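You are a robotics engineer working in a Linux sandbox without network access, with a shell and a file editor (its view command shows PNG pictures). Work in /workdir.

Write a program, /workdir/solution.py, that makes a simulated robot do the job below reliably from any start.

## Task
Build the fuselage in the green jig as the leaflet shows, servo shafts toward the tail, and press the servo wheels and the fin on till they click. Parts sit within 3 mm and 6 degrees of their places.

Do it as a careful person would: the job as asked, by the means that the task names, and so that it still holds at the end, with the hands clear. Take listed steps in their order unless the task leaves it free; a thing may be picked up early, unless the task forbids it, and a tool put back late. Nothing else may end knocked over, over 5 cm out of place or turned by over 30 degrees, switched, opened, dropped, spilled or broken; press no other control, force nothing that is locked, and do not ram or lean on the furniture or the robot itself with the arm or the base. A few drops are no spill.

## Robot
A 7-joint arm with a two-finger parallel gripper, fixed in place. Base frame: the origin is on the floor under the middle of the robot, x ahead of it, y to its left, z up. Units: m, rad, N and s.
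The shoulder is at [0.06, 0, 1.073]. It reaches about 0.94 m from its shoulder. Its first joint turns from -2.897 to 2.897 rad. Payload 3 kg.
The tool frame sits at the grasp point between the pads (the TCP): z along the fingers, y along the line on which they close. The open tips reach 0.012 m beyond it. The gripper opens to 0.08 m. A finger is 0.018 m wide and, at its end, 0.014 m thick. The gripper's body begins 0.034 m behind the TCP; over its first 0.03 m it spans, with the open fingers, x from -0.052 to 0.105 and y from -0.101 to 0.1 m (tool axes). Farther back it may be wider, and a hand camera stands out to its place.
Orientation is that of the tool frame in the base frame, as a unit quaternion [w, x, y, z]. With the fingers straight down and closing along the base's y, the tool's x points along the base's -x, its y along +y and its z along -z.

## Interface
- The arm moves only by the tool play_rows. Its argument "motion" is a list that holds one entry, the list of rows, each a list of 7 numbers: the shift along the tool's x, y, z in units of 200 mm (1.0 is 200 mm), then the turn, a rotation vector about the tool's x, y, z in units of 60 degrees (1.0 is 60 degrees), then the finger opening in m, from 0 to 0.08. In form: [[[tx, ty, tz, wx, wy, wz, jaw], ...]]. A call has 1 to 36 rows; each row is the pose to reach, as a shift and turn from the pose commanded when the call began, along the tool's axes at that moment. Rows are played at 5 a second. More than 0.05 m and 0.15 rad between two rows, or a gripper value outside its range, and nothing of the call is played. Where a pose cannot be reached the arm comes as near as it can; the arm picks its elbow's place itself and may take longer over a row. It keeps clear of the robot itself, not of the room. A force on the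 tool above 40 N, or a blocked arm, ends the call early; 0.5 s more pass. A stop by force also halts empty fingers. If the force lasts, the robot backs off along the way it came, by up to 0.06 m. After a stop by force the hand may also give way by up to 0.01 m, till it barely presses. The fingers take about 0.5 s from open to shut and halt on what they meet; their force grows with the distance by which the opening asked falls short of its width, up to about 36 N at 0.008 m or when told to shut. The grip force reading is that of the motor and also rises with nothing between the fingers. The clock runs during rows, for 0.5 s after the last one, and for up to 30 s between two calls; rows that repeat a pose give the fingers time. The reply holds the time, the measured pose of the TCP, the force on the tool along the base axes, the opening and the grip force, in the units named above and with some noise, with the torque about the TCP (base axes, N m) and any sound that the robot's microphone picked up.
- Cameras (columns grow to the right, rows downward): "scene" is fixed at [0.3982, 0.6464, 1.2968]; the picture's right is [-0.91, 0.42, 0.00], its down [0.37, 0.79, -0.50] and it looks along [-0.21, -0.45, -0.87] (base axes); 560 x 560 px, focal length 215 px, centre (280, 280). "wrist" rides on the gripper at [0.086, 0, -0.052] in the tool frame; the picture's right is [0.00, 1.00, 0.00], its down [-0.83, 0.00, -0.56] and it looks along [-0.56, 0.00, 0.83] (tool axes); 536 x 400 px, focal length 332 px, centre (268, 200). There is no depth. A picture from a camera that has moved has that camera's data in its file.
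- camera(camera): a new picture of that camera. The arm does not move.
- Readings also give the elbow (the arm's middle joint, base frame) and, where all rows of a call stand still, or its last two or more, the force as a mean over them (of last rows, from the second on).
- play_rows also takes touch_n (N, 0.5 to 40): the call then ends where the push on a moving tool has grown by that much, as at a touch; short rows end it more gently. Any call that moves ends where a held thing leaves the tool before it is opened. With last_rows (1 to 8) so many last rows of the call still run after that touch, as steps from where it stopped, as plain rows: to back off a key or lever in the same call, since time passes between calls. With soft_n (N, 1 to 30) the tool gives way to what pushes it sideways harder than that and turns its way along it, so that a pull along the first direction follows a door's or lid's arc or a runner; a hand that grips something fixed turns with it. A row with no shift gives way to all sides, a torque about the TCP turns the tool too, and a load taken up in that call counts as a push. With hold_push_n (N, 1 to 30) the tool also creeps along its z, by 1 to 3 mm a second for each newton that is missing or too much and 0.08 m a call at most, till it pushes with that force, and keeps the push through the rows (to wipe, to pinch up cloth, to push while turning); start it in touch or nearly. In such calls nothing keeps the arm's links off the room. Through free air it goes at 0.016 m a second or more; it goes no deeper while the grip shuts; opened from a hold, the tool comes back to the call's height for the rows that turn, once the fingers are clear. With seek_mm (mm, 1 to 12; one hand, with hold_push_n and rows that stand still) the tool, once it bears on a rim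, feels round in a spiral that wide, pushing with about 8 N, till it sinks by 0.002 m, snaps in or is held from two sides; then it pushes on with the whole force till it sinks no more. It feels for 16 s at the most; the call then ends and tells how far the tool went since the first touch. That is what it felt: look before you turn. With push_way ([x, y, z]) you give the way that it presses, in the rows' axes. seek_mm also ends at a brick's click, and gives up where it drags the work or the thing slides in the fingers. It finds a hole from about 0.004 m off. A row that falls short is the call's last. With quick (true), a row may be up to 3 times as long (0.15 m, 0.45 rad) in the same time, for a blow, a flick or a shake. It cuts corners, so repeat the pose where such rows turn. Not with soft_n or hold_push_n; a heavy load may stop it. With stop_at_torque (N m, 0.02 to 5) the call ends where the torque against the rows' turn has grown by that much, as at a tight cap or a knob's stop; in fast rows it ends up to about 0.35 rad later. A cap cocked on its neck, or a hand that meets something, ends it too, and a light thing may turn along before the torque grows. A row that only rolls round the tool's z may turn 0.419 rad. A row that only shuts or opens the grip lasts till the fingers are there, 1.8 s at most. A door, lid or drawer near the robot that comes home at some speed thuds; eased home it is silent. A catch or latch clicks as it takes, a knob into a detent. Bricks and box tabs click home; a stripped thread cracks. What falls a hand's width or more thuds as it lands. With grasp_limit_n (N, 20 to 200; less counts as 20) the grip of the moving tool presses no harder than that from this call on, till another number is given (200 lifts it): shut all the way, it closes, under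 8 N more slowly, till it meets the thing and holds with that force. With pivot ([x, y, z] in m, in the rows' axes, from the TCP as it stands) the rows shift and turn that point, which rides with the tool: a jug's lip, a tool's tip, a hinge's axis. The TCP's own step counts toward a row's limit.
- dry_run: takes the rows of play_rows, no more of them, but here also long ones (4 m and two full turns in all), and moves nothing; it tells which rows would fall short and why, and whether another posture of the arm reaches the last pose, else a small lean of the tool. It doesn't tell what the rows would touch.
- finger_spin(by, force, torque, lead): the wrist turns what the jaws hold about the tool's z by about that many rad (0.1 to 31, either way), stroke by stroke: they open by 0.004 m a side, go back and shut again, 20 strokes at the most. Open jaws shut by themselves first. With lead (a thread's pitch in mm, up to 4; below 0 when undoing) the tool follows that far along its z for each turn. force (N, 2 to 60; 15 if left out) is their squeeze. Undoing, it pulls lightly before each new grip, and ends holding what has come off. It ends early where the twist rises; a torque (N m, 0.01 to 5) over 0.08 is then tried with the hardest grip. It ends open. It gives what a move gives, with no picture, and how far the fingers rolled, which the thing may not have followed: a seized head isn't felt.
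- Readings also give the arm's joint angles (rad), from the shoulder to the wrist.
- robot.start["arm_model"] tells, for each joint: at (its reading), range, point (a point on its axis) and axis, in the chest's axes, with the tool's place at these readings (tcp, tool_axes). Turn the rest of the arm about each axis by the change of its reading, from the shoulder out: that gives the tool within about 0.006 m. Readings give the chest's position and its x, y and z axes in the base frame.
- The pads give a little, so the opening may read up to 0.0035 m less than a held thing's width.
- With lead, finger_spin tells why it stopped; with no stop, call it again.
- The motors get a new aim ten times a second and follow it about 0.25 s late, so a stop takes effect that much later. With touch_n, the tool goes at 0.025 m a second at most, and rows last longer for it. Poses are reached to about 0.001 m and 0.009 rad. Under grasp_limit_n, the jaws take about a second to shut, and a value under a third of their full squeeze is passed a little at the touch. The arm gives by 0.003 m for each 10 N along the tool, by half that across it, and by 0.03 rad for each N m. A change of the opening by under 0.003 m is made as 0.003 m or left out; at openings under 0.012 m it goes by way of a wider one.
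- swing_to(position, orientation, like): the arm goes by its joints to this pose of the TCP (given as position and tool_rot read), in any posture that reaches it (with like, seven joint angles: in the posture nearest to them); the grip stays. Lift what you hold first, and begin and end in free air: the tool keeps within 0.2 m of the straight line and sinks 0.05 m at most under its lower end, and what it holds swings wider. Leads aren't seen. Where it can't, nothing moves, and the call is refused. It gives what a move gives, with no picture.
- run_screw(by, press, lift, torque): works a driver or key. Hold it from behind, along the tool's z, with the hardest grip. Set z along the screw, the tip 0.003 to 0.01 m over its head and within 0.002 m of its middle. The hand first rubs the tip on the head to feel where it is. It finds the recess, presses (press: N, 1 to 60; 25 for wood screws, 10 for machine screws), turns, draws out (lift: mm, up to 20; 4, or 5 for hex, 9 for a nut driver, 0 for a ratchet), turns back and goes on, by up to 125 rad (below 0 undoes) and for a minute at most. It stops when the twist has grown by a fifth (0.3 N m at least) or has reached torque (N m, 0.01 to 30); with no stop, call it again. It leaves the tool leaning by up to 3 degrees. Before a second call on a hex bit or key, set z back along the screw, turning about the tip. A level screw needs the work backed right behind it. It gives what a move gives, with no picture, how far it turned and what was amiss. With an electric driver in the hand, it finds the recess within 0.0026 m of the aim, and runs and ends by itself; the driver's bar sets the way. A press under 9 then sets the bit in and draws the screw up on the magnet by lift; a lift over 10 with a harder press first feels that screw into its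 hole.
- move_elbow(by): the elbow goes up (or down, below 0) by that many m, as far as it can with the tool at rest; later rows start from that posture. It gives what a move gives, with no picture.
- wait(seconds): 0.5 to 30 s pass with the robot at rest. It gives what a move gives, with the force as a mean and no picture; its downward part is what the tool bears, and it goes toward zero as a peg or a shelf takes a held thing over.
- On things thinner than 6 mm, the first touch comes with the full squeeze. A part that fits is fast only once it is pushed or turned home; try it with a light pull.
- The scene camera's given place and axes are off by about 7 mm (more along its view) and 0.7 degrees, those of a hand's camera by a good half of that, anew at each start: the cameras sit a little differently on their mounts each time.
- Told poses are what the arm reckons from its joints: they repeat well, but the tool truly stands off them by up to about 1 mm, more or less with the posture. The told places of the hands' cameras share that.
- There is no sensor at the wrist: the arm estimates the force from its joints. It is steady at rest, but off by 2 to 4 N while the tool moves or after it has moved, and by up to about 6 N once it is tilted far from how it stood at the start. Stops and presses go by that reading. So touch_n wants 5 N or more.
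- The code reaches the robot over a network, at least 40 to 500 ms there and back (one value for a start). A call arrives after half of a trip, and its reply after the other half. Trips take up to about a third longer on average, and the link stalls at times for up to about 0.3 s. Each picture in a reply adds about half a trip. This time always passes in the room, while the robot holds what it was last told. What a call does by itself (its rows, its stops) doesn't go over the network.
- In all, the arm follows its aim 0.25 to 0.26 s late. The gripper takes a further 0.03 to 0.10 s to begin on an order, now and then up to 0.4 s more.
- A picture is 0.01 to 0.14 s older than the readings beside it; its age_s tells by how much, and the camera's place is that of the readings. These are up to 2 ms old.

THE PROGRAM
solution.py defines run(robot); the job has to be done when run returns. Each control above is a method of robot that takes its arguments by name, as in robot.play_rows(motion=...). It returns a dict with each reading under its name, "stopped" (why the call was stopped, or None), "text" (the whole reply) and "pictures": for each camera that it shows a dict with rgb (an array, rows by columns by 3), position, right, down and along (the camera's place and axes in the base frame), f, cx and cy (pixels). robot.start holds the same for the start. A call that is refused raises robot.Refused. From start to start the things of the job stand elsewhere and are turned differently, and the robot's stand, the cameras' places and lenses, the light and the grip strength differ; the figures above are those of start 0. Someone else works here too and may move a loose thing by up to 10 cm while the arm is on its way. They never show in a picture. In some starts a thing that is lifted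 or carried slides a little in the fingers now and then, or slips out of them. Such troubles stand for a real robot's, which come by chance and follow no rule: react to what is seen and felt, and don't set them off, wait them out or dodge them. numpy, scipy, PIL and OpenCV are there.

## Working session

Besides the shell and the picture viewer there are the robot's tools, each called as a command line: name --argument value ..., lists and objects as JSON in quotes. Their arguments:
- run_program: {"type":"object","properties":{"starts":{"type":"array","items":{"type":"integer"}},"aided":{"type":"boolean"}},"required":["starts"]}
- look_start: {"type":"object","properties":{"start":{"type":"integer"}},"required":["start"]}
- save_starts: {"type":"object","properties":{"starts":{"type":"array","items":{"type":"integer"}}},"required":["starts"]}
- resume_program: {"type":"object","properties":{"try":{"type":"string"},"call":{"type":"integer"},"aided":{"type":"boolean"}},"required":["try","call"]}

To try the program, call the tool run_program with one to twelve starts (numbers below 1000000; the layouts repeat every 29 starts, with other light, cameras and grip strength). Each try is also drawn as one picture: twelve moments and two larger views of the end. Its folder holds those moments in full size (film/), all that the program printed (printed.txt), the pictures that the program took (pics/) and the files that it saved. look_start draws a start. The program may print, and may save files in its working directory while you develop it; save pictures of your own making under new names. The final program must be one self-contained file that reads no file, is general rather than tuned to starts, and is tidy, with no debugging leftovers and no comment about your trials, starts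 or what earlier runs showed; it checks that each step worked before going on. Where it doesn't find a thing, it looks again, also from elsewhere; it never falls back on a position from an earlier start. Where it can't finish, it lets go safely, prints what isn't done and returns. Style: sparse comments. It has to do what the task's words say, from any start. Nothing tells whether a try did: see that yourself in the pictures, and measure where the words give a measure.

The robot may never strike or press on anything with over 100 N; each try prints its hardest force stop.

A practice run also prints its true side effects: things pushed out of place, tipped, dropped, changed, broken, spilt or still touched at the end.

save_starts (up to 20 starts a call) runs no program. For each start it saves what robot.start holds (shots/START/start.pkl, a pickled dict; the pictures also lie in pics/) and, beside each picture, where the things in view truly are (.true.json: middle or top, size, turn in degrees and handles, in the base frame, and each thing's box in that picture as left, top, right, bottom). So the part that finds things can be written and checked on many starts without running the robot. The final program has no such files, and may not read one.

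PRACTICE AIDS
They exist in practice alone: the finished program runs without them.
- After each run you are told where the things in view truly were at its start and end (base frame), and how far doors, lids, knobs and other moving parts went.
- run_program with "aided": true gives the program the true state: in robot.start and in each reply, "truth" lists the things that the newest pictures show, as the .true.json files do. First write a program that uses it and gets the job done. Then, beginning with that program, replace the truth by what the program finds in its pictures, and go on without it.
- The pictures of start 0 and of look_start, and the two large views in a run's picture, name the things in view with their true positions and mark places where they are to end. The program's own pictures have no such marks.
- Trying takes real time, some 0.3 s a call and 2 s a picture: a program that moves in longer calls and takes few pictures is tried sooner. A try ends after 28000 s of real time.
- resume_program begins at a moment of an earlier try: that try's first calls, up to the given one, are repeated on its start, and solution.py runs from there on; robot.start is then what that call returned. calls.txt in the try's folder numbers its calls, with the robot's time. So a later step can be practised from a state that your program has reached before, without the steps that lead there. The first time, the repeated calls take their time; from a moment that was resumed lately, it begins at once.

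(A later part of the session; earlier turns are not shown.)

```bash
cd /workdir && cat src/e_arm.py && cat src/b_models.py
```

```text
# ---------------------------------------------------------------- the arm

class Trouble(Exception):
    """A step did not work; the caller looks again and retries."""


class NoView(Trouble):
    """The camera cannot be brought to see something."""


class Kinematics:
    """The arm's joints, for choosing poses that it reaches with ease."""

    def __init__(self, start):
        model = start['arm_model']
        chest = pose(np.array(start['chest position']) * 1000, np.array(start['chest axes']).T)
        self.rest = np.array(model['at'])
        self.limits = np.array(model['range']).T
        self.point = apply(chest, np.array(model['point']) * 1000)
        self.axis = unit(np.array(model['axis']) @ chest[:3, :3].T)
        self.tool = chest @ pose(np.array(model['tcp']) * 1000, np.array(model['tool_axes']).T)

    def chain(self, q):
        """Tool poses, joint axes and points on them, for rows of joint angles."""
        R, p = np.tile(np.eye(3), (len(q), 1, 1)), np.zeros((len(q), 3))
        axes, points = [], []
        for axis, point, angle in zip(self.axis, self.point, (q - self.rest).T):
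            axes.append(R @ axis)
            points.append(R @ point + p)
            R = R @ Rotation.from_rotvec(angle[:, None] * axis).as_matrix()
            p = points[-1] - R @ point
        T = np.tile(np.eye(4), (len(q), 1, 1))
        T[:, :3, :3], T[:, :3, 3] = R @ self.tool[:3, :3], R @ self.tool[:3, 3] + p
        return T, np.stack(axes, 1), np.stack(points, 1)

    def forward(self, q):
        """Tool poses and Jacobians (m, rad)."""
        T, axes, points = self.chain(q)
        levers = T[:, None, :3, 3] - points
        return T, np.concatenate([np.cross(axes, levers / 1000), axes], 2).transpose(0, 2, 1)

    def limbs(self, q):
        """The middles of four balls that cover the elbow and the forearm's end."""
        _, axes, points = self.chain(q)
        return points[:, [3, 3, 5, 5]] + axes[:, [3, 3, 5, 5]] * np.array([-55, 55, 0, 70])[:, None]

    def solve(self, goals):
        """Elbow-up joint angles for each pose, and how strained they are (inf: out of reach)."""
        goals = np.array(goals)
        wrist = goals[:, :3, 3] - 200 * goals[:, :3, 2] - self.point[0]
        q = np.tile([0, 0.3, 0, 1.9, 0, 0.9, 0], (len(goals), 1))
        q[:, 0] = np.arctan2(wrist[:, 1], wrist[:, 0])
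        middle = self.limits[:, 6].mean()
        roll = q[:, 0] - np.arctan2(-goals[:, 0, 1], goals[:, 1, 1])
        q[:, 6] = (roll - middle + math.pi) % (2 * math.pi) - math.pi + middle
        for step in range(24):
            T, J = self.forward(q)
            twist = Rotation.from_matrix(goals[:, :3, :3] @ T[:, :3, :3].transpose(0, 2, 1)).as_rotvec()
            error = np.c_[(goals[:, :3, 3] - T[:, :3, 3]) / 1000, twist]
            inverse = J.transpose(0, 2, 1) @ np.linalg.inv(J @ J.transpose(0, 2, 1) + 3e-4 * np.eye(6))
            ease = -q * np.array([0, 0, 0.5, 0, 0.15, 0, 0]) * (step < 18)
            change = ease + (inverse @ (error[..., None] - J @ ease[..., None]))[..., 0]
            q += change / np.maximum(1, np.abs(change).max(1, keepdims=True) / 0.5)
            q[:, 3] = np.maximum(q[:, 3], 0.55)
        room = np.minimum(q - self.limits[0], self.limits[1] - q).min(1)
        strain = (4 * np.maximum(0.3 - room, 0) + 2 * np.maximum(1.0 - q[:, 3], 0) + 5 * np.maximum(q[:, 3] - 2.8, 0)
                  + 2 * np.maximum(0.3 - q[:, 5], 0) + np.maximum(np.abs(q[:, 4]) - 0.7, 0))
        reached = (np.abs(error[:, :3]).max(1) < 0.001) & (np.abs(twist).max(1) < 0.004) & (room > 0.05)
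        return q, np.where(reached & (np.abs(q[:, 2]) < 0.7) & (np.abs(q[:, 4]) < 1.5), strain, np.inf)


class Arm:
    """The robot's controls, in mm and with poses in the base frame."""

    def __init__(self, robot):
        self.robot = robot
        self.kinematics = Kinematics(robot.start)
        self.snaps = 0
        self.read(robot.start)
        self.aim, self.jaw = self.pose, min(self.width, 80.0)

    def read(self, reply):
        w, x, y, z = reply['tool_rot']
        self.pose = pose(np.array(reply['position']) * 1000, Rotation.from_quat([x, y, z, w]).as_matrix())
        self.joints = np.array(reply['joint angles'])
        self.force = np.array(reply['wrist_force'])
        self.width = reply['width'] * 1000
        self.stopped = reply['stopped']
        self.snaps += any(word in str(reply.get('heard')) for word in ('snap', 'click'))

    def rows(self, poses):
        steps = [difference(self.aim, T) for T in poses]
        for before, step in zip(steps, steps[1:]):
            if np.linalg.norm(step[3:] - before[3:]) > math.pi:
                step[3:] -= 2 * math.pi * unit(step[3:])
        return [[*map(float, s[:3] / 200), *map(float, s[3:] / (60 * DEG)), self.jaw / 1000] for s in steps]

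    def play(self, poses, **options):
        self.read(self.robot.play_rows(motion=[self.rows(poses)], **options))
        self.follow_aim(self.pose if 'hold_push_n' in options else poses[-1])

    def follow_aim(self, aim):
        """Rows count from the commanded pose, about which the arm comes to rest with some play."""
        lost = self.stopped or (np.array(apart(aim, self.pose)) > (1.4, 0.6)).any()
        self.aim = self.pose if lost else nudged(aim, 0.15 * difference(aim, self.pose))

    def reaches(self, poses):
        picks = np.unique(np.linspace(0, len(poses) - 1, 30).round().astype(int))
        try:
            return 'would fall short' not in self.robot.dry_run(motion=[self.rows([poses[i] for i in picks])])['text']
        except self.robot.Refused:
            return False

    def follow(self, path, pace=40, **options):
        """Moves through the poses, with up to pace mm a row. Tells whether nothing stopped it."""
        path = list(path)
        while path:
            rows, here = [], self.aim
            while path and len(rows) < 34 and apart(self.aim, here)[1] < 140:
                step = difference(here, path[0])
                n = math.ceil(max(np.linalg.norm(step[:3]) / pace, np.linalg.norm(step[3:]) / min(0.13, pace / 200), 1e-6))
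                here = nudged(here, step / n)
                rows.append(here)
                if n == 1:
                    path.pop(0)
            self.play(rows + rows[-1:] * (not options), **options)
            if self.stopped:
                return False
        return True

    def set_jaw(self, mm, **options):
        self.jaw = float(np.clip(mm, 0, 80))
        self.play([self.aim] * 3, **options)

    def rest(self, seconds=0.5):
        self.read(self.robot.wait(seconds=seconds))

    def swing(self, goal, joints):
        x, y, z, w = map(float, Rotation.from_matrix(goal[:3, :3]).as_quat())
        self.read(self.robot.swing_to(position=list(map(float, goal[:3, 3] / 1000)), orientation=[w, x, y, z],
                                      like=list(map(float, joints))))
        self.follow_aim(goal)

    def picture(self, camera='wrist'):
        return self.robot.camera(camera=camera)['pictures'][camera]


def camera_pose(picture):
    axes = np.array([picture['right'], picture['down'], picture['along']]).T
    return pose(np.array(picture['position']) * 1000, Rotation.from_matrix(axes).as_matrix())


# ---------------------------------------------------------------- the hand

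DOWN = pose(axes=np.diag([1.0, -1.0, -1.0]))
TIP = 12.0
CRUISE = 75
LIMB_RADIUS = 70


def finger(sign):
    pad = rect(0, 14, -9, 10.5)
    shank = [(9, -9), (14, -9), (26, -25), (26, -37), (13, -37), (13, -20)]
    return Shape([Prism('hand', 'x', -9.5, 9.5, np.multiply(pad, (sign, 1))),
                  Prism('hand', 'x', -10.5, 10.5, np.multiply(shank, (sign, 1)))], 8)


FINGERS = {sign: finger(sign) for sign in (-1, 1)}
PALM = Shape([box('hand', -24, 24, -102, 102, -70, -35), box('hand', -33, 33, -103, 103, -105, -70),
              box('hand', -52.5, -24, -19, 19, -75, -44.5),
              Prism('hand', 'y', -17, 17, [(24, -57), (78, -57), (96, -47.5), (110, -67), (110, -100), (24, -100)]),
              post('hand', 0, 0, 55, -140, -105, 10), post('hand', 0, 0, 95, -260, -140, 12)], 9)
FINGER_SKIN = Shape([box('hand', -9, 9, 0, 14, -9, TIP), box('hand', -10, 10, 6, 20, -17, -9),
                     box('hand', -10.5, 10.5, 10, 26, -35, -17)], 3).cloud
PALM_HULL = np.vstack([PALM.corners, PALM.cloud[::25]])


def finger_points(jaw):
    one = FINGER_SKIN + (0, jaw / 2, 0)
    return np.vstack([one, one * (1, -1, 1)])


def off_walls(points, margin):
    """Per set of points: whether it keeps this far from the two walls and from the workbench beside the table."""
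    x, y, z = np.moveaxis(points, -1, 0)
    by_bench = (x > WORKBENCH_EDGE - margin) & (z < WORKBENCH_TOP + margin)
    return ((x > TABLE.low[0] + margin) & (y < TABLE.high[1] - margin) & ~by_bench).all(-1)


class Room:
    """Heights of things on the table, for keeping the hand clear of them."""

    def __init__(self, clouds):
        points = np.vstack(clouds)
        self.corner = np.floor(points[:, :2].min(0)) - 40
        self.cells = (points[:, :2].max(0) + 40 - self.corner).astype(int)
        heights = np.zeros(self.cells, np.float32)
        np.maximum.at(heights, self.index(points), points[:, 2].astype(np.float32))
        self.widened = {0: heights}

    def index(self, points):
        cell = np.clip((points[..., :2] - self.corner + 0.5).astype(int), 0, self.cells - 1)
        return cell[..., 0], cell[..., 1]

    def height(self, points, margin):
        if margin not in self.widened:
            self.widened[margin] = cv2.dilate(self.widened[0], np.ones((2 * margin + 1,) * 2, np.uint8))
        return self.widened[margin][self.index(points)]

    def gap(self, poses, points, margin, floor=0):
        """Per pose: how far the points stay above all that is within the margin of them."""
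        gaps = [np.zeros(0)]
        for k in range(0, len(poses), 500):
            placed = place_all(poses[k:k + 500], points)
            gaps.append((placed[..., 2] - np.maximum(self.height(placed, margin), floor)).min(1))
        return np.concatenate(gaps)

    def clear(self, poses, points):
        """Per pose: whether the points are in free air, where the arm may move fast."""
        return (self.gap(poses, points, 15, CRUISE) > 12) & off_walls(place_all(poses, points), 8)

    def hidden(self, points, eyes):
        """Per eye: the share of its points that lie behind something."""
        shares = np.zeros((len(eyes), points.shape[-2]), bool)
        for part_way in np.linspace(0.04, 0.8, 70):
            sight = points + part_way * (eyes[:, None] - points)
            shares |= sight[..., 2] < self.height(sight, 2)
        return shares.mean(1)


# ---------------------------------------------------------------- the kit

SLOTS = (0, 90, 180, 270)
DOWEL_HOLES = (-28, 28)


def jig():
    slots = [rect(x - 2.9, x + 2.9, -20, 20) for x in SLOTS]
    return [Prism('green', 'z', 0, 16, rect(-30, 500, -52, 52), slots),
            *[box('floor', x + 4, x + 86, -28.5, 28.5, 16, 19) for x in SLOTS[:3]],
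            Prism('black', 'z', 19, 28, rect(7, 83, -18, 18), [rect(13.2, 76.8, -11.8, 11.8)]),
            Prism('black', 'z', 19, 28, rect(115, 155, -15, 15), [rect(121.2, 148.8, -8.8, 8.8)]),
            Prism('green', 'x', 402, 418, mirrored([(20, 16), (20, 47), (7.4, 47), (5.4, 44), (5.4, 38)])),
            box('green', 453, 477, -12, 12, 16, 38, 0.8)]


def racks():
    def block(*size):
        return box('rack', *size, 0.8)

    def cradle(x0, x1, y, wide, gap, top, floor):
        outline = mirrored([(wide, 4), (wide, top), (gap, top), (gap, floor)])
        return Prism('rack', 'x', x0, x1, np.add(outline, (y, 0)))

    solids = [block(-65, 370, 87, 123, 0, 4), block(380, 440, -135, -65, 0, 4), block(535, 665, -185, 150, 0, 4)]
    for x in (-15, 97, 209, 321):
        solids += [block(x - 38, x + 38, 95, 103.1, 4, 14), block(x - 38, x + 38, 106.9, 115, 4, 14)]
    for x in (35, 205):
        solids += [block(x - 8, x + 8, -215, -78, 0, 4), cradle(x - 8, x + 8, -98, 14, 6, 26, 20)]
        solids += [cradle(x - 8, x + 8, y, 13, 2, 20, 6) for y in (-198, -153)]
    solids += [cradle(x, x + 8, y, 11, 3.4, 20, 16) for x in (380, 432) for y in (-120, -80)]
    solids += [block(x - 4, x + 4, -220, -150, 0, 12) for x in (365, 455)]
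    solids += [block(x - 3, x + 3, -10, 50, 4, 14) for x in (582, 618)]
    for x in (570, 632):
        solids += [Prism('rack', 'z', 4, 12, rect(x - 17, x + 17, -173.5, -150.5),
                         [rect(x - 12.2, x + 12.2, -168.7, -155.3)]),
                   post('rack', x, -112, 6, 4, 12, 16), post('rack', x, -112, 1.6, 12, 16, 8)]
    return solids


def former(height, paint='wood', cut=(), holes=()):
    half = [(18, 0), (18, 12), (39, 12), (39, 37), (34.5, 37), (32.8, 33), (32.8, 24), (29.2, 24),
            (29.2, height - 5), (26.7, height), *cut]
    return [Prism(paint, 'x', -1.5, 1.5, mirrored(half), holes)]


def formers():
    return [former(55, 'ply', holes=[circle(0, 40, 7)]), former(75, holes=[octagon(-19, 19, 29, 64, 5)]),
            former(75, cut=[(20, 75), (20, 51), (16, 47), (7.5, 47), (5.3, 43), (5.3, 34)]),
            former(49, cut=[(7.5, 49), (5.3, 45), (5.3, 34)])]


def battery():
    return [box('yellow', -31, 31, -11, 11, -16, 16, 2.5)]


def receiver():
    return [box('grey', -13, 13, -8, 8, -21, 21, 1.8)]


def side():
    bottom = [(x + u, v) for x in (-135, -45, 45, 135)
              for u, v in ((-3.3, 0), (-1.8, 4), (-1.8, 12), (1.8, 12), (1.8, 4), (3.3, 0))]
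    top = [(146, 0), (146, 36), (130, 50), (102.3, 50), (100.3, 47), (100.3, 43), (79.7, 43), (79.7, 47),
           (77.7, 50), (62, 50), (50, 66), (-41, 66), (-51, 45), (-146, 45), (-146, 0)]
    holes = [octagon(-28, 28, 14, 40, 8), octagon(62, 118, 12, 32, 7), *[circle(x, 56, 3.5, 10) for x in DOWEL_HOLES]]
    return [Prism('wood', 'y', -1.5, 1.5, bottom + top, holes)]


def boom():
    return [box('black', -163, 163, -5, 5, -5, 5, 0.5), box('floor', 109, 161, -12, 12, 5, 8),
            *[box('ply', x, x + 5, -9.5, 9.5, -8, 9) for x in (-67, -58)],
            *[post('white', x, 0, 2.5, 8, 20.5, 14) for x in (120, 150)]]


def servo_plate():
    outline = mirrored([(10, -36.5), (10, -28.7), (26, -28.7), (26, 28.7), (10, 28.7), (10, 36.5)])
    return [Prism('ply', 'z', -1.5, 1.5, outline, [rect(-11.9, 11.9, y - 6.4, y + 6.4) for y in (-17, 17)])]


def servo():
    return [box('blue', -11.4, 11.4, -5.9, 5.9, -16, 8, 0.7), box('blue', -16, -11.4, -5.9, 5.9, 0, 2, 0.3),
            box('blue', 11.4, 16, -5.9, 5.9, 0, 2, 0.3), post('blue', 5.5, 0, 5.6, 8, 12, 16),
            post('white', 5.5, 0, 2.2, 12, 15.4, 14)]


def wheel():
    return [Prism('white', 'z', 5.5, 9, circle(0, 0, 10.55, 28), faint_foot=True),
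            Prism('white', 'z', 0, 5.5, circle(0, 0, 4.2, 14), [circle(0, 0, 2.3, 10)])]


def dowel():
    tips = [Prism('dowel', 'y', *sorted((sign * a, sign * b)), circle(0, 0, radius, 8), radius=0.3)
            for sign in (-1, 1) for a, b, radius in ((45.5, 48, 2.6), (48, 50, 1.9))]
    return [Prism('dowel', 'y', -45.5, 45.5, circle(0, 0, 2.95, 24)), *tips]


def hatch():
    canopy = [(-32, 3), (35.3, 3), (35.3, 22.7), (4, 22.7), (-16.5, 16.5), (-32, 5.3)]
    return [box('red', -42.5, 42.5, -32.5, 32.5, 0, 3, 0.4), Prism('navy', 'y', -17.4, 17.4, canopy, radius=3),
            box('floor', -36, 36, -28, 28, -5, 0)]


def tailplane():
    half = [(-29, 12), (-8, 86), (20, 86), (29, 80)]
    outline = half + [(x, -y) for x, y in reversed(half)]
    return [Prism('red', 'z', -2, 2, outline, [circle(x, 0, 2.9, 14) for x in (-15, 15)])]


def fin():
    return [Prism('white', 'z', 0, 11, octagon(-24, 24, -7, 7, 3)),
            Prism('red', 'y', -2, 2, [(-23.2, 11), (29.5, 11), (31.5, 76.5), (25.8, 82), (8.2, 82)])]


FIXTURES = Shape(jig() + racks(), 2.5)
TABLE = Shape([box('table', -212, 697, -255, 455, -20, 0)], 40)
LEAFLET = Shape([box('paper', -210, 210, 0, 3, 3, 300)], 6)
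LEAFLET_LEAN = turn(EX, -29)
WORKBENCH_EDGE, WORKBENCH_TOP = 772, 132
```

```bash
cd /workdir && cat lg.sh; W=170 ./lg.sh 035_start169 1150 1330 | grep -v drift | head -90
```

```text
#!/bin/bash
# lg.sh run [from] [to]
awk -v a=${2:-38} -v b=${3:-99999} '$1>=a && $1<=b' /workdir/runs/$1/log.txt | grep -v drift | sed -e 's/play_rows stopped in row [0-9]*: the force on the tool changed by as much as was asked.*got/TOUCH/' -e 's/ \[\]$//' -e 's/-0\.0\b/0/g; s/\b0\.0\b/0/g; s/\b0\./\./g' | cut -c1-${W:-170}
1158 find dowel (408.8 -80.7 19.8|-89.9 24.2 .5) .67 .62 .92 11
1158 find dowel (409.0 -120.8 19.8|-90.2 -23.0 .2) .65 .58 .88 11
1158 find tailplane (431.1 -185.1 13.9|93.3 -.2 -.1) .65 .57 .88 11
1158 find fin (599.8 115.2 4.1|-.1 0 .1) .56 .43 .73 11
1158 find hatch (469.8 198.9 4.9|-100.7 -.6 .1) .59 .40 .75 11
1158 find servo wheel (674.7 104.9 0|82.5 0 0) .17 .01 .17 11
1158 find servo wheel (684.0 30.0 0|67.9 0 0) .14 .01 .14 38
1165 find servo wheel (719.1 -129.4 10.5|-176.4 0 90.0) .52 -.00 .52 2
1174 flipped
1174 find servo wheel (517.0 -163.9 15.8|-24.5 7.6 -170.6) .33 -.13 .21 2
1174 find servo wheel (371.2 366.1 0|164.0 0 0) .19 .00 .19 42
1177 find servo wheel (221.4 436.0 0|12.3 0 0) .24 .01 .25 1
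1177 find servo wheel (15.7 -172.0 0|81.1 0 0) .14 -.00 .14 43
1177 TROUBLE the servo wheel was not found 
1178 ===== 13 servo wheel clock 2172.40 cpu 337.00 real 1732.32
1186 find servo wheel (705.4 -208.1 10.5|-94.8 0 90.0) .21 .00 .21 2
1197 flipped
1197 find servo wheel (455.8 -125.7 9.0|-159.4 0 180.0) .27 -.01 .26 5
1204 find servo wheel (356.8 64.8 10.5|-73.3 0 90.0) .43 .05 .45 2
1212 find servo wheel (363.0 -65.4 0|124.3 0 0) .35 -.01 .35 2
1212 find servo wheel (239.5 -150.6 0|-5.7 0 0) .34 -.06 .32 9
1220 find servo wheel (183.8 -101.6 0|-139.6 0 0) .21 -.01 .20 2
1258 find dowel (410.0 -80.7 19.7|90.1 -13.8 -.3) .68 .67 .95 11
1258 find dowel (409.9 -120.7 20.0|90.1 -11.0 0) .66 .60 .90 11
1258 find tailplane (430.9 -185.1 13.7|93.1 -.9 .4) .72 .54 .93 11
1258 find fin (599.9 115.2 4.1|-.5 0 .1) .57 .52 .78 11
1258 find hatch (469.9 199.0 4.9|-100.7 -.8 -.2) .60 .45 .78 11
1258 find servo wheel (-55.1 363.7 0|-101.7 0 0) .16 .02 .17 11
1258 find servo wheel (410.9 438.6 0|-20.7 0 0) .19 .02 .20 22
1258 find servo wheel (426.0 436.1 2.3|141.3 -.5 47.7) .36 .01 .36 22
1258 find servo wheel (20.7 -176.6 0|92.8 0 0) .21 -.05 .19 22
1266 find servo wheel (150.3 -259.9 10.5|-88.6 0 90.0) .43 -.00 .43 2
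1272 find servo wheel (108.5 -134.5 3.0|176.0 1.7 44.6) .34 .02 .34 2
1310 find dowel (408.9 -80.7 19.5|-90.0 19.3 .3) .65 .62 .89 11
1310 find dowel (409.0 -120.8 19.8|-89.9 28.9 .4) .65 .58 .88 11
1310 find tailplane (431.1 -185.1 13.9|93.3 -.3 -.2) .65 .57 .88 11
1310 find fin (599.8 115.1 4.1|-.1 -.1 .1) .57 .42 .73 11
1310 find hatch (469.8 198.8 5.0|-100.6 -.7 .1) .58 .40 .73 11
1310 find servo wheel (188.5 -179.2 0|113.8 0 0) .21 .06 .23 11
1310 find servo wheel (684.4 -242.6 0|48.6 0 0) .23 -.02 .22 37
1319 find servo wheel (555.4 -260.3 0|156.2 0 0) .26 .00 .27 2
1319 find servo wheel (-54.1 346.9 0|-6.1 0 0) .13 .02 .14 39
1319 TROUBLE the servo wheel was not found 
1319 FAILED servo wheel
1320 ===== 14 dowel clock 2418.20 cpu 407.06 real 1901.03
1320 RESULT ['servo wheel', 'dowel', 'dowel', 'hatch', 'tailplane', 'fin']
```

```bash
cd /workdir && cat src/c_search.py
```

```text
# ---------------------------------------------------------------- looking for parts

# log of red over green, of blue over green, and of brightness, all against the table's
PAINTS = {'table': (0, 0, 0), 'paper': (0.02, -0.05, 0), 'green': (-0.24, -0.16, -0.55), 'floor': (0.14, -0.27, 0),
          'rack': (0.29, -0.4, -0.9), 'wood': (0.18, -0.3, -0.5), 'ply': (0.37, -0.53, -0.7),
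          'dowel': (0.3, -0.5, -0.4), 'black': (0, 0.01, -1.35), 'grey': (-0.02, 0.02, -0.7),
          'white': (0.04, -0.03, -0.2), 'red': (1.2, -0.13, -0.85), 'navy': (-0.2, 0.3, -1.4),
          'blue': (-0.19, 0.53, -1.1), 'yellow': (0.23, -1.3, -0.8), 'burnt': (0.38, -0.33, -1.3)}
LABELS = {paint: k for k, paint in enumerate([*PAINTS, 'beyond', 'hand'])}
RANDOM = np.random.default_rng(0)


class Clues:
    """A view at half size, compared with the bodies that are known to be in it."""

    def __init__(self, view, bodies):
        self.view = view
        small = cv2.resize(view.smooth, None, fx=0.5, fy=0.5, interpolation=cv2.INTER_AREA)
        self.labels = np.full(small.shape[:2], LABELS['beyond'], np.uint8)
        self.outlines = np.zeros_like(self.labels)
        self.add([(TABLE, np.eye(4)), (FIXTURES, np.eye(4)), *bodies])
        logs = np.log(small + 6)
        light = logs.mean(2)
        known = self.labels < len(PAINTS)
        expected = np.array([*PAINTS.values(), (0, 0, 0), (0, 0, 0)], np.float32)[self.labels]
        tones = np.dstack([logs[..., 0] - logs[..., 1], logs[..., 2] - logs[..., 1], light])
        plain = np.isin(self.labels, [LABELS[p] for p in ('table', 'green', 'floor')]) & (small.max(2) < 250)
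        self.tones = tones - np.median((tones - expected)[plain if plain.sum() > 300 else ...].reshape(-1, 3), 0)
        self.noise = 0.9 / np.exp(light)
        shade = np.where(known, self.tones[..., 2] - expected[..., 2], -0.2)
        window = int(view.f * 22 / max(view.camera[2, 3], 100)) * 2 + 1
        self.tones[..., 2] -= (cv2.medianBlur(np.clip(shade * 50 + 170, 0, 255).astype(np.uint8), window) - 170.0) / 50
        dx, dy = (cv2.Sobel(np.log(view.smooth + 20), -1, *way) / 8 for way in ((1, 0), (0, 1)))
        slant = np.dstack([(dy * dy - dx * dx).sum(2), -2 * (dx * dy).sum(2)])
        slant /= (np.linalg.norm(slant, axis=2) + 0.07 ** 2)[..., None]
        self.slant = cv2.resize(slant, None, fx=0.5, fy=0.5, interpolation=cv2.INTER_AREA)

    def add(self, bodies):
        view = self.view
        prisms = [(apply(T, p.corners)[:, 2].max(), p, T) for shape, T in bodies for p in shape.prisms]
        fingers = [(1e3, p, view.camera @ T) for shape, T in view.hand for p in shape.prisms]
        for _, prism, T in sorted(prisms, key=lambda entry: entry[0]) + fingers:
            faces = self.faces(prism, T)
            cv2.fillPoly(self.outlines, faces[:len(prism.rings)], 0, shift=2)
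            for face in faces[len(prism.rings):]:
                cv2.fillPoly(self.labels, [face], LABELS[prism.side_paint], shift=2)
            cv2.fillPoly(self.labels, faces[:len(prism.rings)], LABELS[prism.paint], shift=2)
            cv2.polylines(self.outlines, faces, True, 1, 2, shift=2)
        self.maps = {}

    def faces(self, prism, T):
        """The rings of the near end, then the near sides, in quarters of the small picture's pixels."""
        to_camera = inv(self.view.camera) @ T
        eye = inv(to_camera)[:3, 3] @ prism.axes
        near = prism.hi if eye[2] > prism.lo else prism.lo
        ends = [[prism.lift(corner, w) for corner in (prism.a, prism.b)] for w in (prism.lo, prism.hi)]
        sides = np.stack([*ends[0], *ends[1][::-1]], 1)[((eye[:2] - prism.a) * prism.normal).sum(1) > 0]
        polygons = [apply(to_camera, face) for face in [*(prism.lift(ring, near) for ring in prism.rings), *sides]]
        return [((c[:, :2] / c[:, 2:] * self.view.f + self.view.centre - 0.5) * 2).astype(np.int32)
                for c in map(in_front, polygons)]

    def density(self, paint):
        tone = np.array(PAINTS[paint], np.float32)
        depth = np.linalg.norm(tone[:2])
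        u, v = tone[:2] / depth if depth else (1, 0)
        a, b, light = (self.tones - tone).transpose(2, 0, 1)
        gloss = 0.3 if paint in ('red', 'navy', 'blue', 'yellow') else 0.13
        base = 0.012 if paint == 'table' else 0.02
        spreads = (base + gloss * depth + self.noise, base + gloss * depth / 4 + self.noise,
                   0.16 if paint == 'table' else 0.25 if paint in ('rack', 'green', 'floor', 'paper') else 0.4)
        misfit = sum((x / s) ** 2 for x, s in zip((a * u + b * v, b * u - a * v, light), spreads))
        return (1 + misfit / 6) ** -4.5 / (15 * spreads[0] * spreads[1] * spreads[2])

    def evidence(self, paint):
        """From -1 to 1: how much better the paint explains each pixel than what is known to be there."""
        if 'known' not in self.maps:
            known = np.zeros(self.labels.shape, np.float32)
            for name, label in LABELS.items():
                there = cv2.dilate((self.labels == label).astype(np.uint8), np.ones((3, 3), np.uint8))
                if name in PAINTS and there.any():
                    known = np.maximum(known, self.density(name) * there)
            self.maps['known'] = known
        if paint not in self.maps:
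            own, known = self.density(paint), self.maps['known']
            trust = np.ones(len(LABELS), np.float32)
            trust[[LABELS['paper'], LABELS['beyond'], LABELS['hand']]] = 0.5, 0.3, 0
            trust[[LABELS['table'], LABELS['paper'], LABELS['beyond']]] *= 0.02 if paint == 'white' else 1
            self.maps[paint] = (own - known - 0.1) / (own + known + 0.2) * trust[self.labels]
        return self.maps[paint]

    def layers(self, paints, blur):
        """The paints' evidence and the unexplained edges, blurred by some mm, with an empty border."""
        fresh = np.where(self.labels == LABELS['hand'], 0, 1 - 0.6 * self.outlines)[..., None].astype(np.float32)
        stack = np.dstack([*(self.evidence(p) for p in paints), self.slant * fresh])
        sigma = max(0.5, blur * self.view.f / 2 / max(self.view.camera[2, 3], 100))
        stack = cv2.GaussianBlur(stack, (0, 0), sigma)
        stack[..., -2:] *= 0.7 + 1.2 * sigma
        return np.pad(stack, ((1, 1), (1, 1), (0, 0)))


def in_front(polygon, near=20):
    """A polygon in a camera's axes, cut off where it comes too near."""
    ahead = polygon[:, 2] > near
    if ahead.all():
        return polygon
    kept = []
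    for a, b in zip(polygon, np.roll(polygon, -1, 0)):
        kept += [a] if a[2] > near else []
        kept += [a + (b - a) * (near - a[2]) / (b[2] - a[2])] if (a[2] > near) != (b[2] > near) else []
    return np.array(kept or [(-1e3, 0, near)])


class Scorer:
    """Rates many poses of a shape at once by a few of its surface and edge points."""

    def __init__(self, shape, clues, blur, count, all_round=False):
        paints = sorted(set(shape.skin_paint))
        skin = RANDOM.choice(len(shape.skin), count)
        share = shape.share * np.where(shape.bend < 0.87, 1, 0.15)
        edge = RANDOM.choice(len(shape.points), count, p=share / share.sum())
        self.points = np.c_[np.vstack([shape.skin[skin], shape.points[edge]]), np.ones(2 * count)].T.astype(np.float32)
        normals = np.vstack([shape.skin_normal[skin], shape.n1[edge], shape.n2[edge]])
        feet = np.vstack([shape.skin[skin], shape.points[edge], shape.points[edge]])
        self.planes = np.c_[normals, -(normals * feet).sum(1)].T.astype(np.float32)
        self.tangent = shape.tangent[edge].T.astype(np.float32)
        self.sharp = (shape.bend[edge] < 0.87) * np.float32(0.4)
        self.paint = np.searchsorted(paints, shape.skin_paint[skin])
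        self.layers = [(c.view, c.layers(paints, blur)) for c in clues]
        self.middle, self.count, self.all_round = shape.middle, count, all_round

    def __call__(self, poses):
        total, views, n = np.zeros(len(poses)), np.zeros(len(poses)), self.count
        middles = place_all(poses, self.middle[None])[:, 0]
        for view, layers in self.layers:
            shown = np.flatnonzero(view.inside(view.project(middles), -40))
            to_camera = (inv(view.camera) @ poses[shown])[:, :3].astype(np.float32)
            x, y, z = (to_camera @ self.points).transpose(1, 0, 2)
            z = np.maximum(z, 20)
            x, y = x / z, y / z
            rows, columns, depth = layers.shape
            cell = (np.clip(y * (view.f / 2) + (view.centre[1] + 2.5) / 2, 0, rows - 1).astype(np.int32) * columns
                    + np.clip(x * (view.f / 2) + (view.centre[0] + 2.5) / 2, 0, columns - 1).astype(np.int32)) * depth
            eye = -np.einsum('nij,ni->nj', to_camera[..., :3], to_camera[..., 3])
            facing = (eye @ self.planes[:3] + self.planes[3]) / np.linalg.norm(eye - self.middle, axis=1)[:, None]
            flat = layers.ravel()
            colour = flat[cell[:, :n] + self.paint]
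            tx, ty, tz = (to_camera[..., :3] @ self.tangent).transpose(1, 0, 2)
            tx, ty = tx - x[:, n:] * tz, ty - y[:, n:] * tz
            slant = ((tx * tx - ty * ty) * flat[cell[:, n:] + depth - 2]
                     + 2 * tx * ty * flat[cell[:, n:] + depth - 1]) / (np.hypot(tx, ty) + 1e-6)
            one, other = facing[:, n:2 * n] > 0, facing[:, 2 * n:] > 0
            weight = ((one != other) + (one & other) * self.sharp) / n
            edges = weight.sum(1) * weakest(weight, slant, tx + 1j * ty, 0.03) if self.all_round else (weight * slant).sum(1)
            total[shown] += 4 * (colour * np.maximum(facing[:, :n], 0)).mean(1) + 2.5 * edges
            views[shown] += (colour != 0).mean(1)
        return total / (views + 0.7)


def proposals(shape, clues, count, on_table=False):
    """Random resting poses that put the shape over pixels of its own paint."""
    names, areas = np.unique(shape.skin_paint, return_counts=True)
    paint = names[areas.argmax()]
    odds = [np.maximum(cv2.blur(c.evidence(paint), (2, 2)) - 0.3, 0) * (c.labels < len(PAINTS)) * (not on_table)
            + 0.01 * (1 - c.outlines) * (c.labels == 0) * np.linalg.norm(c.slant, axis=2) ** 2 for c in clues]
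    odds = [o.ravel() + 1e-9 for o in odds]
    source = RANDOM.choice(len(clues), count, p=unit(np.sqrt([float(o.sum()) for o in odds])) ** 2)
    faces = np.array([(0, 0, 0)] * 9 + [(1, 0, 0), (-1, 0, 0)] * 2 + [(0, 1, 0), (0, -1, 0), (2, 0, 0)]) * math.pi / 2
    lean = RANDOM.normal(size=(count, 3)) * (0.4, 0.4, 0) * RANDOM.choice([0, 0, 0.3, 1], (count, 1))
    axes = (Rotation.from_rotvec(RANDOM.uniform(0, 2 * math.pi, (count, 1)) * EZ) * Rotation.from_rotvec(lean)
            * Rotation.from_rotvec(RANDOM.choice(faces, count))).as_matrix()
    poses = np.tile(np.eye(4), (count, 1, 1))
    poses[:, :3, :3] = axes
    rest = np.where(RANDOM.random(count) < 0.85, RANDOM.choice([0, 0, 4, 4, 8, 16], count), RANDOM.uniform(0, 80, count))
    poses[:, 2, 3] = rest * (not on_table) - (axes[:, 2] @ shape.corners.T).min(1)
    spots = np.einsum('nij,nj->ni', axes, RANDOM.choice(shape.skin[shape.skin_paint == paint], count))
    for k, (clue, chance) in enumerate(zip(clues, odds)):
        mine = source == k
        cells = np.searchsorted(np.cumsum(chance, dtype=float), RANDOM.random(mine.sum()) * chance.sum(dtype=float))
        pixels = np.c_[cells % clue.labels.shape[1], cells // clue.labels.shape[1]] * 2 + 0.5
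        heights = (poses[mine, 2, 3] + spots[mine, 2])[:, None]
        poses[mine, :2, 3] = (clue.view.at_height(pixels, heights) - spots[mine])[:, :2]
    middles = place_all(poses, shape.middle[None])[:, 0, :2]
    return poses[((middles > TABLE.low[:2]) & (middles < TABLE.high[:2])).all(1)]


def climb(shape, poses, clues, level=False, all_round=False):
    """Improves the best of many poses by ever smaller random steps, and returns the few that lead."""
    half = (shape.high - shape.low) / 2
    arms = np.sqrt((half ** 2).sum() - half ** 2) + 4
    pace = min(6.0, 2.5 + half.max() / 20)
    scorer = Scorer(shape, clues, 0.6 * pace, 48, all_round)
    scores = scorer(poses)
    for k, (kept, tries, size) in enumerate([(120, 10, 1), (60, 14, 1), (36, 20, 0.8), (24, 24, 0.6), (16, 30, 0.45),
                                             (12, 36, 0.3), (8, 40, 0.2), (8, 40, 0.15)]):
        if k == 3:
            scorer = Scorer(shape, clues, 1.0, 150, all_round)
        poses = poses[np.argsort(-scores)[:kept]]
        steps = RANDOM.normal(size=(len(poses), tries, 6)) * (RANDOM.random((len(poses), tries, 6)) < 0.5) * pace * size
        steps[:, 0] = 0
        steps = steps.reshape(-1, 6)
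        children = np.repeat(poses, tries, 0)
        middles = place_all(children, shape.middle[None])[:, 0] + steps[:, :3] * (1, 1, 0.6 * (not level))
        if level:
            children[:, :3, :3] = Rotation.from_rotvec(steps[:, 5:] / arms[2] * EZ).as_matrix() @ children[:, :3, :3]
        else:
            children[:, :3, :3] = children[:, :3, :3] @ Rotation.from_rotvec(steps[:, 3:] / arms).as_matrix()
        children[:, :3, 3] = middles - children[:, :3, :3] @ shape.middle
        scores = scorer(children).reshape(-1, tries)
        poses, scores = children[np.arange(len(poses)) * tries + scores.argmax(1)], scores.max(1)
    order = np.argsort(-scores)
    return poses[order], scores[order]


CUBE_TURNS = [pose(axes=R) for R in Rotation.create_group('O').as_matrix()]


def agreement(shape, T, clues, others):
    """From -1 to 1: how well the colours in the views go with the shape at this pose."""
    picks = np.arange(0, len(shape.skin), 1 + len(shape.skin) // 500)
    points, normals, paints = apply(T, shape.skin[picks]), shape.skin_normal[picks] @ T[:3, :3].T, shape.skin_paint[picks]
    total, area = 0.0, 1.0
    for clue in clues:
        facing = (unit(clue.view.camera[:3, 3] - points) * normals).sum(1)
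        shown = facing > 0.25
        shown[shown] = clue.view.visible(points[shown], [(shape, T), *others])
        for paint in set(paints[shown]):
            mine = shown & (paints == paint)
            total += facing[mine] @ sample(clue.evidence(paint), clue.view.project(points[mine]) / 2 - 0.25)
            area += facing[mine].sum()
    return total / area


def best_views(clues, shape, T, count=4):
    """The views that show most of a body, and from nearest."""
    points = apply(T, shape.skin[::1 + len(shape.skin) // 40])

    def worth(clue):
        return clue.view.visible(points, []).mean() ** 2 / np.linalg.norm(clue.view.camera[:3, 3] - points.mean(0))

    return sorted([c for c in clues if worth(c) > 0], key=worth)[-count:]


class Sighting:
    """A pose of a shape, fitted to the views and rated by its edges and colours."""

    def __init__(self, shape, guess, clues, others, prior=None, reaches=(5, 3, 2.5), held=False):
        fit = Fit(shape, guess, [c.view for c in clues], others, prior, reaches)
        self.pose, self.prior, self.edges = fit.pose, prior, fit.score * fit.samples / (fit.samples + 5)
        self.colours = agreement(shape, fit.pose, clues, others)
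        if shape.white and fit.samples and not held:
            # White hardly shows on the table, so its outline may be faint, but has to go all round.
            seen = sum(t.weight.sum() * weakest(t.weight, t.fit, t.along @ (1, 1j), 3) for t in fit.traces)
            self.edges = math.sqrt(max(seen, 0) / (fit.samples + 10))
            self.colours = min(self.colours, self.edges)
        self.quality = self.edges + 0.4 * self.colours

    @property
    def found(self):
        return self.quality > 0.42 and self.edges > 0.24 and self.colours > -0.15


def tool_prior(hold, mm, degrees):
    """How well a body's pose is known, given in the axes of the frame that holds it."""
    carry = adjoint(hold)
    return carry.T @ stiffness(mm, degrees) @ carry


def levelled(shape, T):
    """The pose turned about the shape's middle so that it lies on its nearest face."""
    k = np.abs(T[2, :3]).argmax()
    up = T[:3, k] * np.sign(T[2, k])
    middle = apply(T, shape.middle)
    return pose(middle, rotation(unit(np.cross(up, EZ)) * math.acos(min(up[2], 1)))) @ shift(*-middle) @ T


def rested(shape, T, room):
    """The pose lying flat on what is under it, or None where that is not level ground."""
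    T = levelled(shape, T)
    points = apply(T, shape.cloud)
    bottom = points[:, 2].min()
    ground = room.height(points[points[:, 2] < bottom + 0.5], 2)
    level = np.median(ground)
    return shift(z=level - bottom) @ T if abs(level - bottom) < 9 and (np.abs(ground - level) < 0.3).mean() > 0.55 else None


def misplacement(shape, T, others, room):
    """Roughly in mm: how far a pose floats over all else, or is sunk into it."""
    picks = slice(0, None, 1 + len(shape.skin) // 150)
    core = apply(T, shape.skin[picks] - 1.3 * shape.skin_normal[picks])
    sunk = np.any([other.contains(apply(inv(place), core)) for other, place in others], 0).mean()
    floating, lowest = room.gap([T], shape.cloud, 3)[0], apply(T, shape.corners)[:, 2].min()
    return max(floating - 2, 0) + max(-lowest - 1.5, 0) + 30 * sunk


def lengthwise(shape, T, clues):
    """The best pose along the length of a rod, whose edges say little about that."""
    size = shape.high - shape.low
    if np.sort(size)[1] > size.max() / 10:
        return T
    poses = np.array([T @ shift(*step * (size == size.max())) for step in np.arange(-45, 46, 1.5)])
    return poses[(Scorer(shape, clues, 0.7, 1500)(poses) - 0.0005 * np.abs(np.arange(-30, 31))).argmax()]


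def settle(shape, guesses, clues, others, room):
    """The best sighting near one of the guesses. Lying flat and being upright count in its favour."""
    ranked = []
    for guess in guesses:
        near = best_views(clues, shape, guess, 5)
        guess = lengthwise(shape, guess, near)
        free = Sighting(shape, guess, near, others, stiffness(3, 8))
        ranked.append((0, free))
        flat = rested(shape, free.pose, room) if (shape.high - shape.low).max() < 90 else None
        if flat is not None:
            prior = tool_prior(pose(axes=flat[:3, :3]), (3, 3, 0.12), (0.25, 0.25, 8))
            ranked.append((0.07, Sighting(shape, flat, near, others, prior, (8, 4, 2.5))))
    for _, seen in ranked:
        seen.quality -= 0.025 * misplacement(shape, seen.pose, others, room)
    return max(ranked, key=lambda entry: entry[0] + entry[1].quality + 0.03 * entry[1].pose[2, 2])[1]


def label_upright(shape, T, views, others):
    """From -1 to 1: how clearly the bold heading of a box's label is toward its top."""
    x, y, z = shape.high
    u, v = np.meshgrid(np.arange(3 - x, x - 3, 0.4), np.linspace(3 - z, z - 3, int(5 * z)))
    band = np.sign(v) * (np.abs(v) > z - 14)
    lead, total = 0.0, 0.004
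    for view, sign in itertools.product(views, (-1, 1)):
        points = apply(T, np.dstack([u, np.full(u.shape, sign * y), v]))
        facing = sign * unit(view.camera[:3, 3] - T[:3, 3]) @ T[:3, 1]
        if facing > 0.2:
            shown = view.visible(points.reshape(-1, 3), others).reshape(u.shape)
            light = np.log(sample(view.smooth[..., 1], view.project(points)) + 10)
            ink = cv2.morphologyEx(light, cv2.MORPH_BLACKHAT, np.ones((1, 13))) * (shown & shown[::-1]) * facing
            lead, total = lead + (ink * band).mean(), total + (ink * band ** 2).mean()
    return lead / total


def dots_shown(T, views, others):
    """Above 0 where a wheel's dotted face is seen as the pose has it, below 0 where its hub is seen instead."""
    radii, angles = np.array([2.5, 3.5, 4.5, 5.5, 7.5, 8, 8.5])[:, None], np.arange(96) * math.pi / 48
    votes = []
    for view in views:
        facing = unit(view.camera[:3, 3] - T[:3, 3]) @ T[:3, 2]
        face = np.full((7, 96), 7.25 + 1.75 * np.sign(facing))
        points = apply(T, np.dstack([radii * np.cos(angles), radii * np.sin(angles), face]))
        shown = view.visible(points.reshape(-1, 3), others).reshape(face.shape)
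        if abs(facing) > 0.45 and shown.mean() > 0.4:
            light = np.log(sample(view.smooth[..., 1], view.project(points)) + 10)
            light = (light - np.median(light[shown])) * shown / shown.mean()
            dots = np.abs((light[4:] * np.exp(12j * angles)).mean(1)).max()
            votes.append(facing * (dots - 0.4 * np.abs(light[:4]).mean()))
    return np.mean(votes or [0])


def search(shape, clues, others, room, hints=()):
    """The best sighting of a shape anywhere in the views."""
    poses, _ = climb(shape, np.array([*proposals(shape, clues, 5000), *hints] or [np.eye(4)]), clues)
    about = [shift(*shape.middle) @ R @ shift(*-shape.middle) for R in CUBE_TURNS]
    near = best_views(clues, shape, poses[0], 5)
    turned = np.array([poses[0] @ R for R in about])
    upright, _ = climb(shape, turned[turned[:, 2, 2] > 0.5], near)
    turned, _ = climb(shape, turned, near)
    leaders = []
    for T in [*hints, *turned[:3], upright[0], *poses[:3]]:
        if all(max(apart(T, other)) > 3 for other in leaders):
            leaders.append(T)
    return settle(shape, leaders, clues, others, room)


def search_table(shape, faces, clues, others, room):
    """The best sighting of a white shape on the bare table, where only its outline shows."""
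    poses, leaders = proposals(shape, clues, 15000, True), []
    for _ in range(3):
        best = climb(shape, np.array([*poses, np.eye(4)]), clues, all_round=True)[0][0]
        near, middle = best_views(clues, shape, best, 5), apply(best, shape.middle)
        poses = poses[np.linalg.norm(poses[:, :3, 3] - middle, axis=1) > 25]
        for face in faces:
            T = face @ shift(*-shape.middle)
            T = shift(z=-apply(T, shape.corners)[:, 2].min()) @ T
            turned = np.array([shift(*middle[:2]) @ turn(EZ, yaw) @ T for yaw in range(0, 360, 15)])
            leaders.append(climb(shape, turned, near, level=True)[0][0])
    return settle(shape, leaders, clues, others, room)
```

```bash
cd /workdir && for s in 169 173 181; do echo "== $s"; W=190 ./lg.sh 035_start$s 0 9999 | awk '/===== 12/{p=1} p' | grep -E "=====|DROP|TROUBLE|FAILED|gripped|plan|aside|heard|!!.*(thud|snap)" | head -50; done
```

```text
== 169
773 ===== 12 servo wheel clock 1429.20 cpu 130.57 real 1164.18
780 plan servo wheel (230.5 17.0 74.0|0 0 0) (0 0 15.2|-150.0 0 -180.0) 21 35.00 35.00 False None .98 .98
785 TROUBLE the servo wheel has moved 
787 ===== 12 servo wheel clock 1453.50 cpu 134.10 real 1179.83
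802 plan servo wheel (230.5 17.0 74.0|0 0 0) (0 0 15.2|-90.0 0 180.0) 21 35.00 35.00 False None .98 .98
811 gripped 18.80 21 [2.1, -.5, .1] [.1 -.5 .6|-.2 .1 0]
814 DROP servo wheel (370.6 -41.5 56.2|.2 .3 -.2) from 56.13
818 TROUBLE the servo wheel slipped out of the fingers 
820 ===== 12 servo wheel clock 1513.30 cpu 139.34 real 1214.52
827 plan servo wheel (230.5 17.0 74.0|0 0 0) (0 0 15.2|-120.0 0 -180.0) 21 35.00 35.00 False None .98 .98
836 gripped 19.20 21 [3.2, 0, -2.3] [-.1 .1 .2|-.3 -.1 -.1]
850 !! play_rows  snap
860 ===== 13 servo wheel clock 1574.60 cpu 143.67 real 1259.02
867 plan servo wheel (230.5 -17.0 74.0|0 0 0) (0 0 15.2|-120.0 0 -180.0) 21 35.00 35.00 False None .98 .98
876 gripped 19.20 21 [1.1, -.9, -1.8] [.2 -.2 -.1|-.1 .1 .1]
880 DROP servo wheel (258.8 -26.5 94.0|-.2 .3 -.2) from 94.01
884 TROUBLE the servo wheel slipped out of the fingers 
886 ===== 13 servo wheel clock 1627.90 cpu 146.66 real 1288.20
956 find tailplane (430.9 -185.1 13.9|93.1 -1.1 .5) .72 .55 .94 11
1024 find tailplane (431.1 -185.1 13.8|93.3 -.4 -.1) .66 .57 .89 11
1024 TROUBLE the servo wheel was not found 
1025 ===== 13 servo wheel clock 1885.00 cpu 240.30 real 1510.44
1064 find tailplane (430.8 -185.1 13.9|93.1 -.7 .6) .73 .46 .91 11
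1109 find tailplane (430.9 -185.1 13.8|93.1 -.9 .4) .71 .54 .93 11
1158 find tailplane (431.1 -185.1 13.9|93.3 -.2 -.1) .65 .57 .88 11
1177 TROUBLE the servo wheel was not found 
1178 ===== 13 servo wheel clock 2172.40 cpu 337.00 real 1732.32
1258 find tailplane (430.9 -185.1 13.7|93.1 -.9 .4) .72 .54 .93 11
1310 find tailplane (431.1 -185.1 13.9|93.3 -.3 -.2) .65 .57 .88 11
1319 TROUBLE the servo wheel was not found 
1319 FAILED servo wheel
1320 ===== 14 dowel clock 2418.20 cpu 407.06 real 1901.03
1320 RESULT ['servo wheel', 'dowel', 'dowel', 'hatch', 'tailplane', 'fin']
== 173
899 ===== 12 servo wheel clock 1650.30 cpu 162.29 real 1282.22
906 plan servo wheel (230.5 17.0 74.0|0 0 0) (0 0 15.2|-120.0 0 -180.0) 21 35.00 35.00 False None .98 .98
915 gripped 18.80 21 [.1, 1.6, -1.3] [-.4 -.3 -.1|-.1 -.1 -.1]
919 DROP servo wheel (242.1 11.7 99.0|-.1 0 0) from 99.03
923 TROUBLE the servo wheel slipped out of the fingers 
924 ===== 12 servo wheel clock 1700.20 cpu 165.88 real 1310.68
1004 find tailplane (409.9 -185.0 13.8|90.0 -.5 .3) .73 .53 .94 11
1011 plan servo wheel (230.5 17.0 74.0|0 0 0) (0 0 15.2|60.0 0 180.0) 21 35.00 35.00 False None 1.06 1.06
1021 gripped 18.30 21 [.6, 1.9, -2.1] [0 .2 .5|-.1 0 0]
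1033 !! play_rows  snap
1045 ===== 13 servo wheel clock 1897.40 cpu 198.74 real 1450.73
1085 find tailplane (410.0 -185.1 13.5|90.0 -.1 .3) .72 .50 .92 11
1140 find tailplane (409.8 -185.0 13.7|90.0 -.4 .3) .73 .53 .95 11
1202 find tailplane (410.0 -185.1 13.4|90.1 -.5 -.2) .71 .55 .93 11
1259 find tailplane (410.0 -185.2 13.4|89.8 -.4 .1) .68 .66 .94 11
1259 TROUBLE the servo wheel was not found 
1260 ===== 13 servo wheel clock 2277.80 cpu 311.46 real 1741.05
1299 find tailplane (409.9 -185.1 13.5|90.0 -.2 .3) .72 .50 .92 11
1352 find tailplane (409.9 -185.0 13.7|90.0 -.4 .3) .73 .52 .94 11
1416 find tailplane (410.0 -185.1 13.4|90.1 -.6 0) .70 .54 .92 11
1429 TROUBLE the servo wheel cannot be gripped 
1430 ===== 13 servo wheel clock 2580.10 cpu 409.05 real 1962.03
1499 find tailplane (409.8 -185.0 14.0|89.9 -.4 .4) .73 .53 .94 11
1553 find tailplane (410.0 -185.2 13.5|90.1 -.6 -.1) .71 .53 .92 11
1575 TROUBLE the servo wheel was not found 
1576 ===== 13 servo wheel clock 2835.60 cpu 484.55 real 2141.63
1654 find tailplane (409.8 -185.0 13.9|90.0 -.3 .4) .73 .53 .95 11
1727 find tailplane (410.0 -185.2 13.5|90.1 -.7 -.1) .71 .55 .93 11
1736 TROUBLE the servo wheel was not found 
1736 FAILED servo wheel
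1737 ===== 14 dowel clock 3110.90 cpu 565.21 real 2352.21
1737 RESULT ['servo wheel', 'dowel', 'dowel', 'hatch', 'tailplane', 'fin']
== 181
959 ===== 12 servo wheel clock 2410.10 cpu 261.35 real 1773.13
966 plan servo wheel (230.5 17.0 74.0|0 0 0) (0 0 15.2|-120.0 0 -180.0) 21 35.00 35.00 False None .98 .98
975 gripped 19.20 21 [1.1, 2.1, .5] [.6 .2 .3|0 .1 0]
979 DROP servo wheel (264.5 -2.8 89.0|.1 0 -.1) from 89.01
983 TROUBLE the servo wheel slipped out of the fingers 
985 ===== 12 servo wheel clock 2469.70 cpu 264.93 real 1803.16
992 aside servo wheel (145.0 -155.0 9.0|-60.0 0 180.0) (3.3 3.9 -8.0|57.5 3.0 -4.1) 9.00 18.00 23.00 True [15.6, 9.0, 0] 2.69 19.01
997 TROUBLE the servo wheel has moved 
999 ===== 12 servo wheel clock 2515.30 cpu 288.47 real 1841.01
1006 aside servo wheel (114.8 -158.5 4.9|-150.0 -35.0 41.0) (17.1 6.1 11.2|-82.3 9.7 111.6) 5.00 27.00 19.00 True None 3.84 11.77
1017 gripped 2.90 5.00 [2.3, .9, 6.2] [1.0 -1.7 3.3|.3 .1 .1]
1029 ===== 12 servo wheel clock 2586.60 cpu 300.80 real 1886.49
1067 plan servo wheel (230.5 17.0 74.0|0 0 0) (0 0 15.2|90.0 0 180.0) 21 35.00 35.00 False None .98 .98
1073 TROUBLE the servo wheel has moved 
1075 ===== 12 servo wheel clock 2687.40 cpu 325.69 real 1947.70
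1109 plan servo wheel (230.5 17.0 74.0|0 0 0) (0 0 15.2|90.0 0 180.0) 21 35.00 35.00 False None .98 .98
1119 gripped .00 21 [2.7, 1.7, .9] [.2 .3 .4|0 .1 .2]
1120 TROUBLE the grip on the servo wheel failed 
1121 FAILED servo wheel
1122 ===== 13 servo wheel clock 2786.40 cpu 348.52 real 2006.80
1133 plan servo wheel (230.5 -17.0 74.0|0 0 0) (0 0 15.2|-90.0 0 180.0) 21 35.00 35.00 False None .98 .98
1142 gripped 19.50 21 [3.0, 1.5, 3.4] [0 0 .3|-.1 .2 0]
1146 DROP servo wheel (230.5 -17.3 100.2|-.1 .1 -.3) from 100.20
1150 TROUBLE the servo wheel slipped out of the fingers 
1151 ===== 13 servo wheel clock 2854.10 cpu 351.70 real 2038.88
1166 !! play_rows  snap
1168 ===== 13 servo wheel clock 2885.10 cpu 353.14 real 2057.11
1178 ===== 14 dowel clock 2903.40 cpu 354.52 real 2065.77
1178 RESULT ['window former', 'servo wheel', 'dowel', 'dowel', 'hatch', 'tailplane', 'fin']
```

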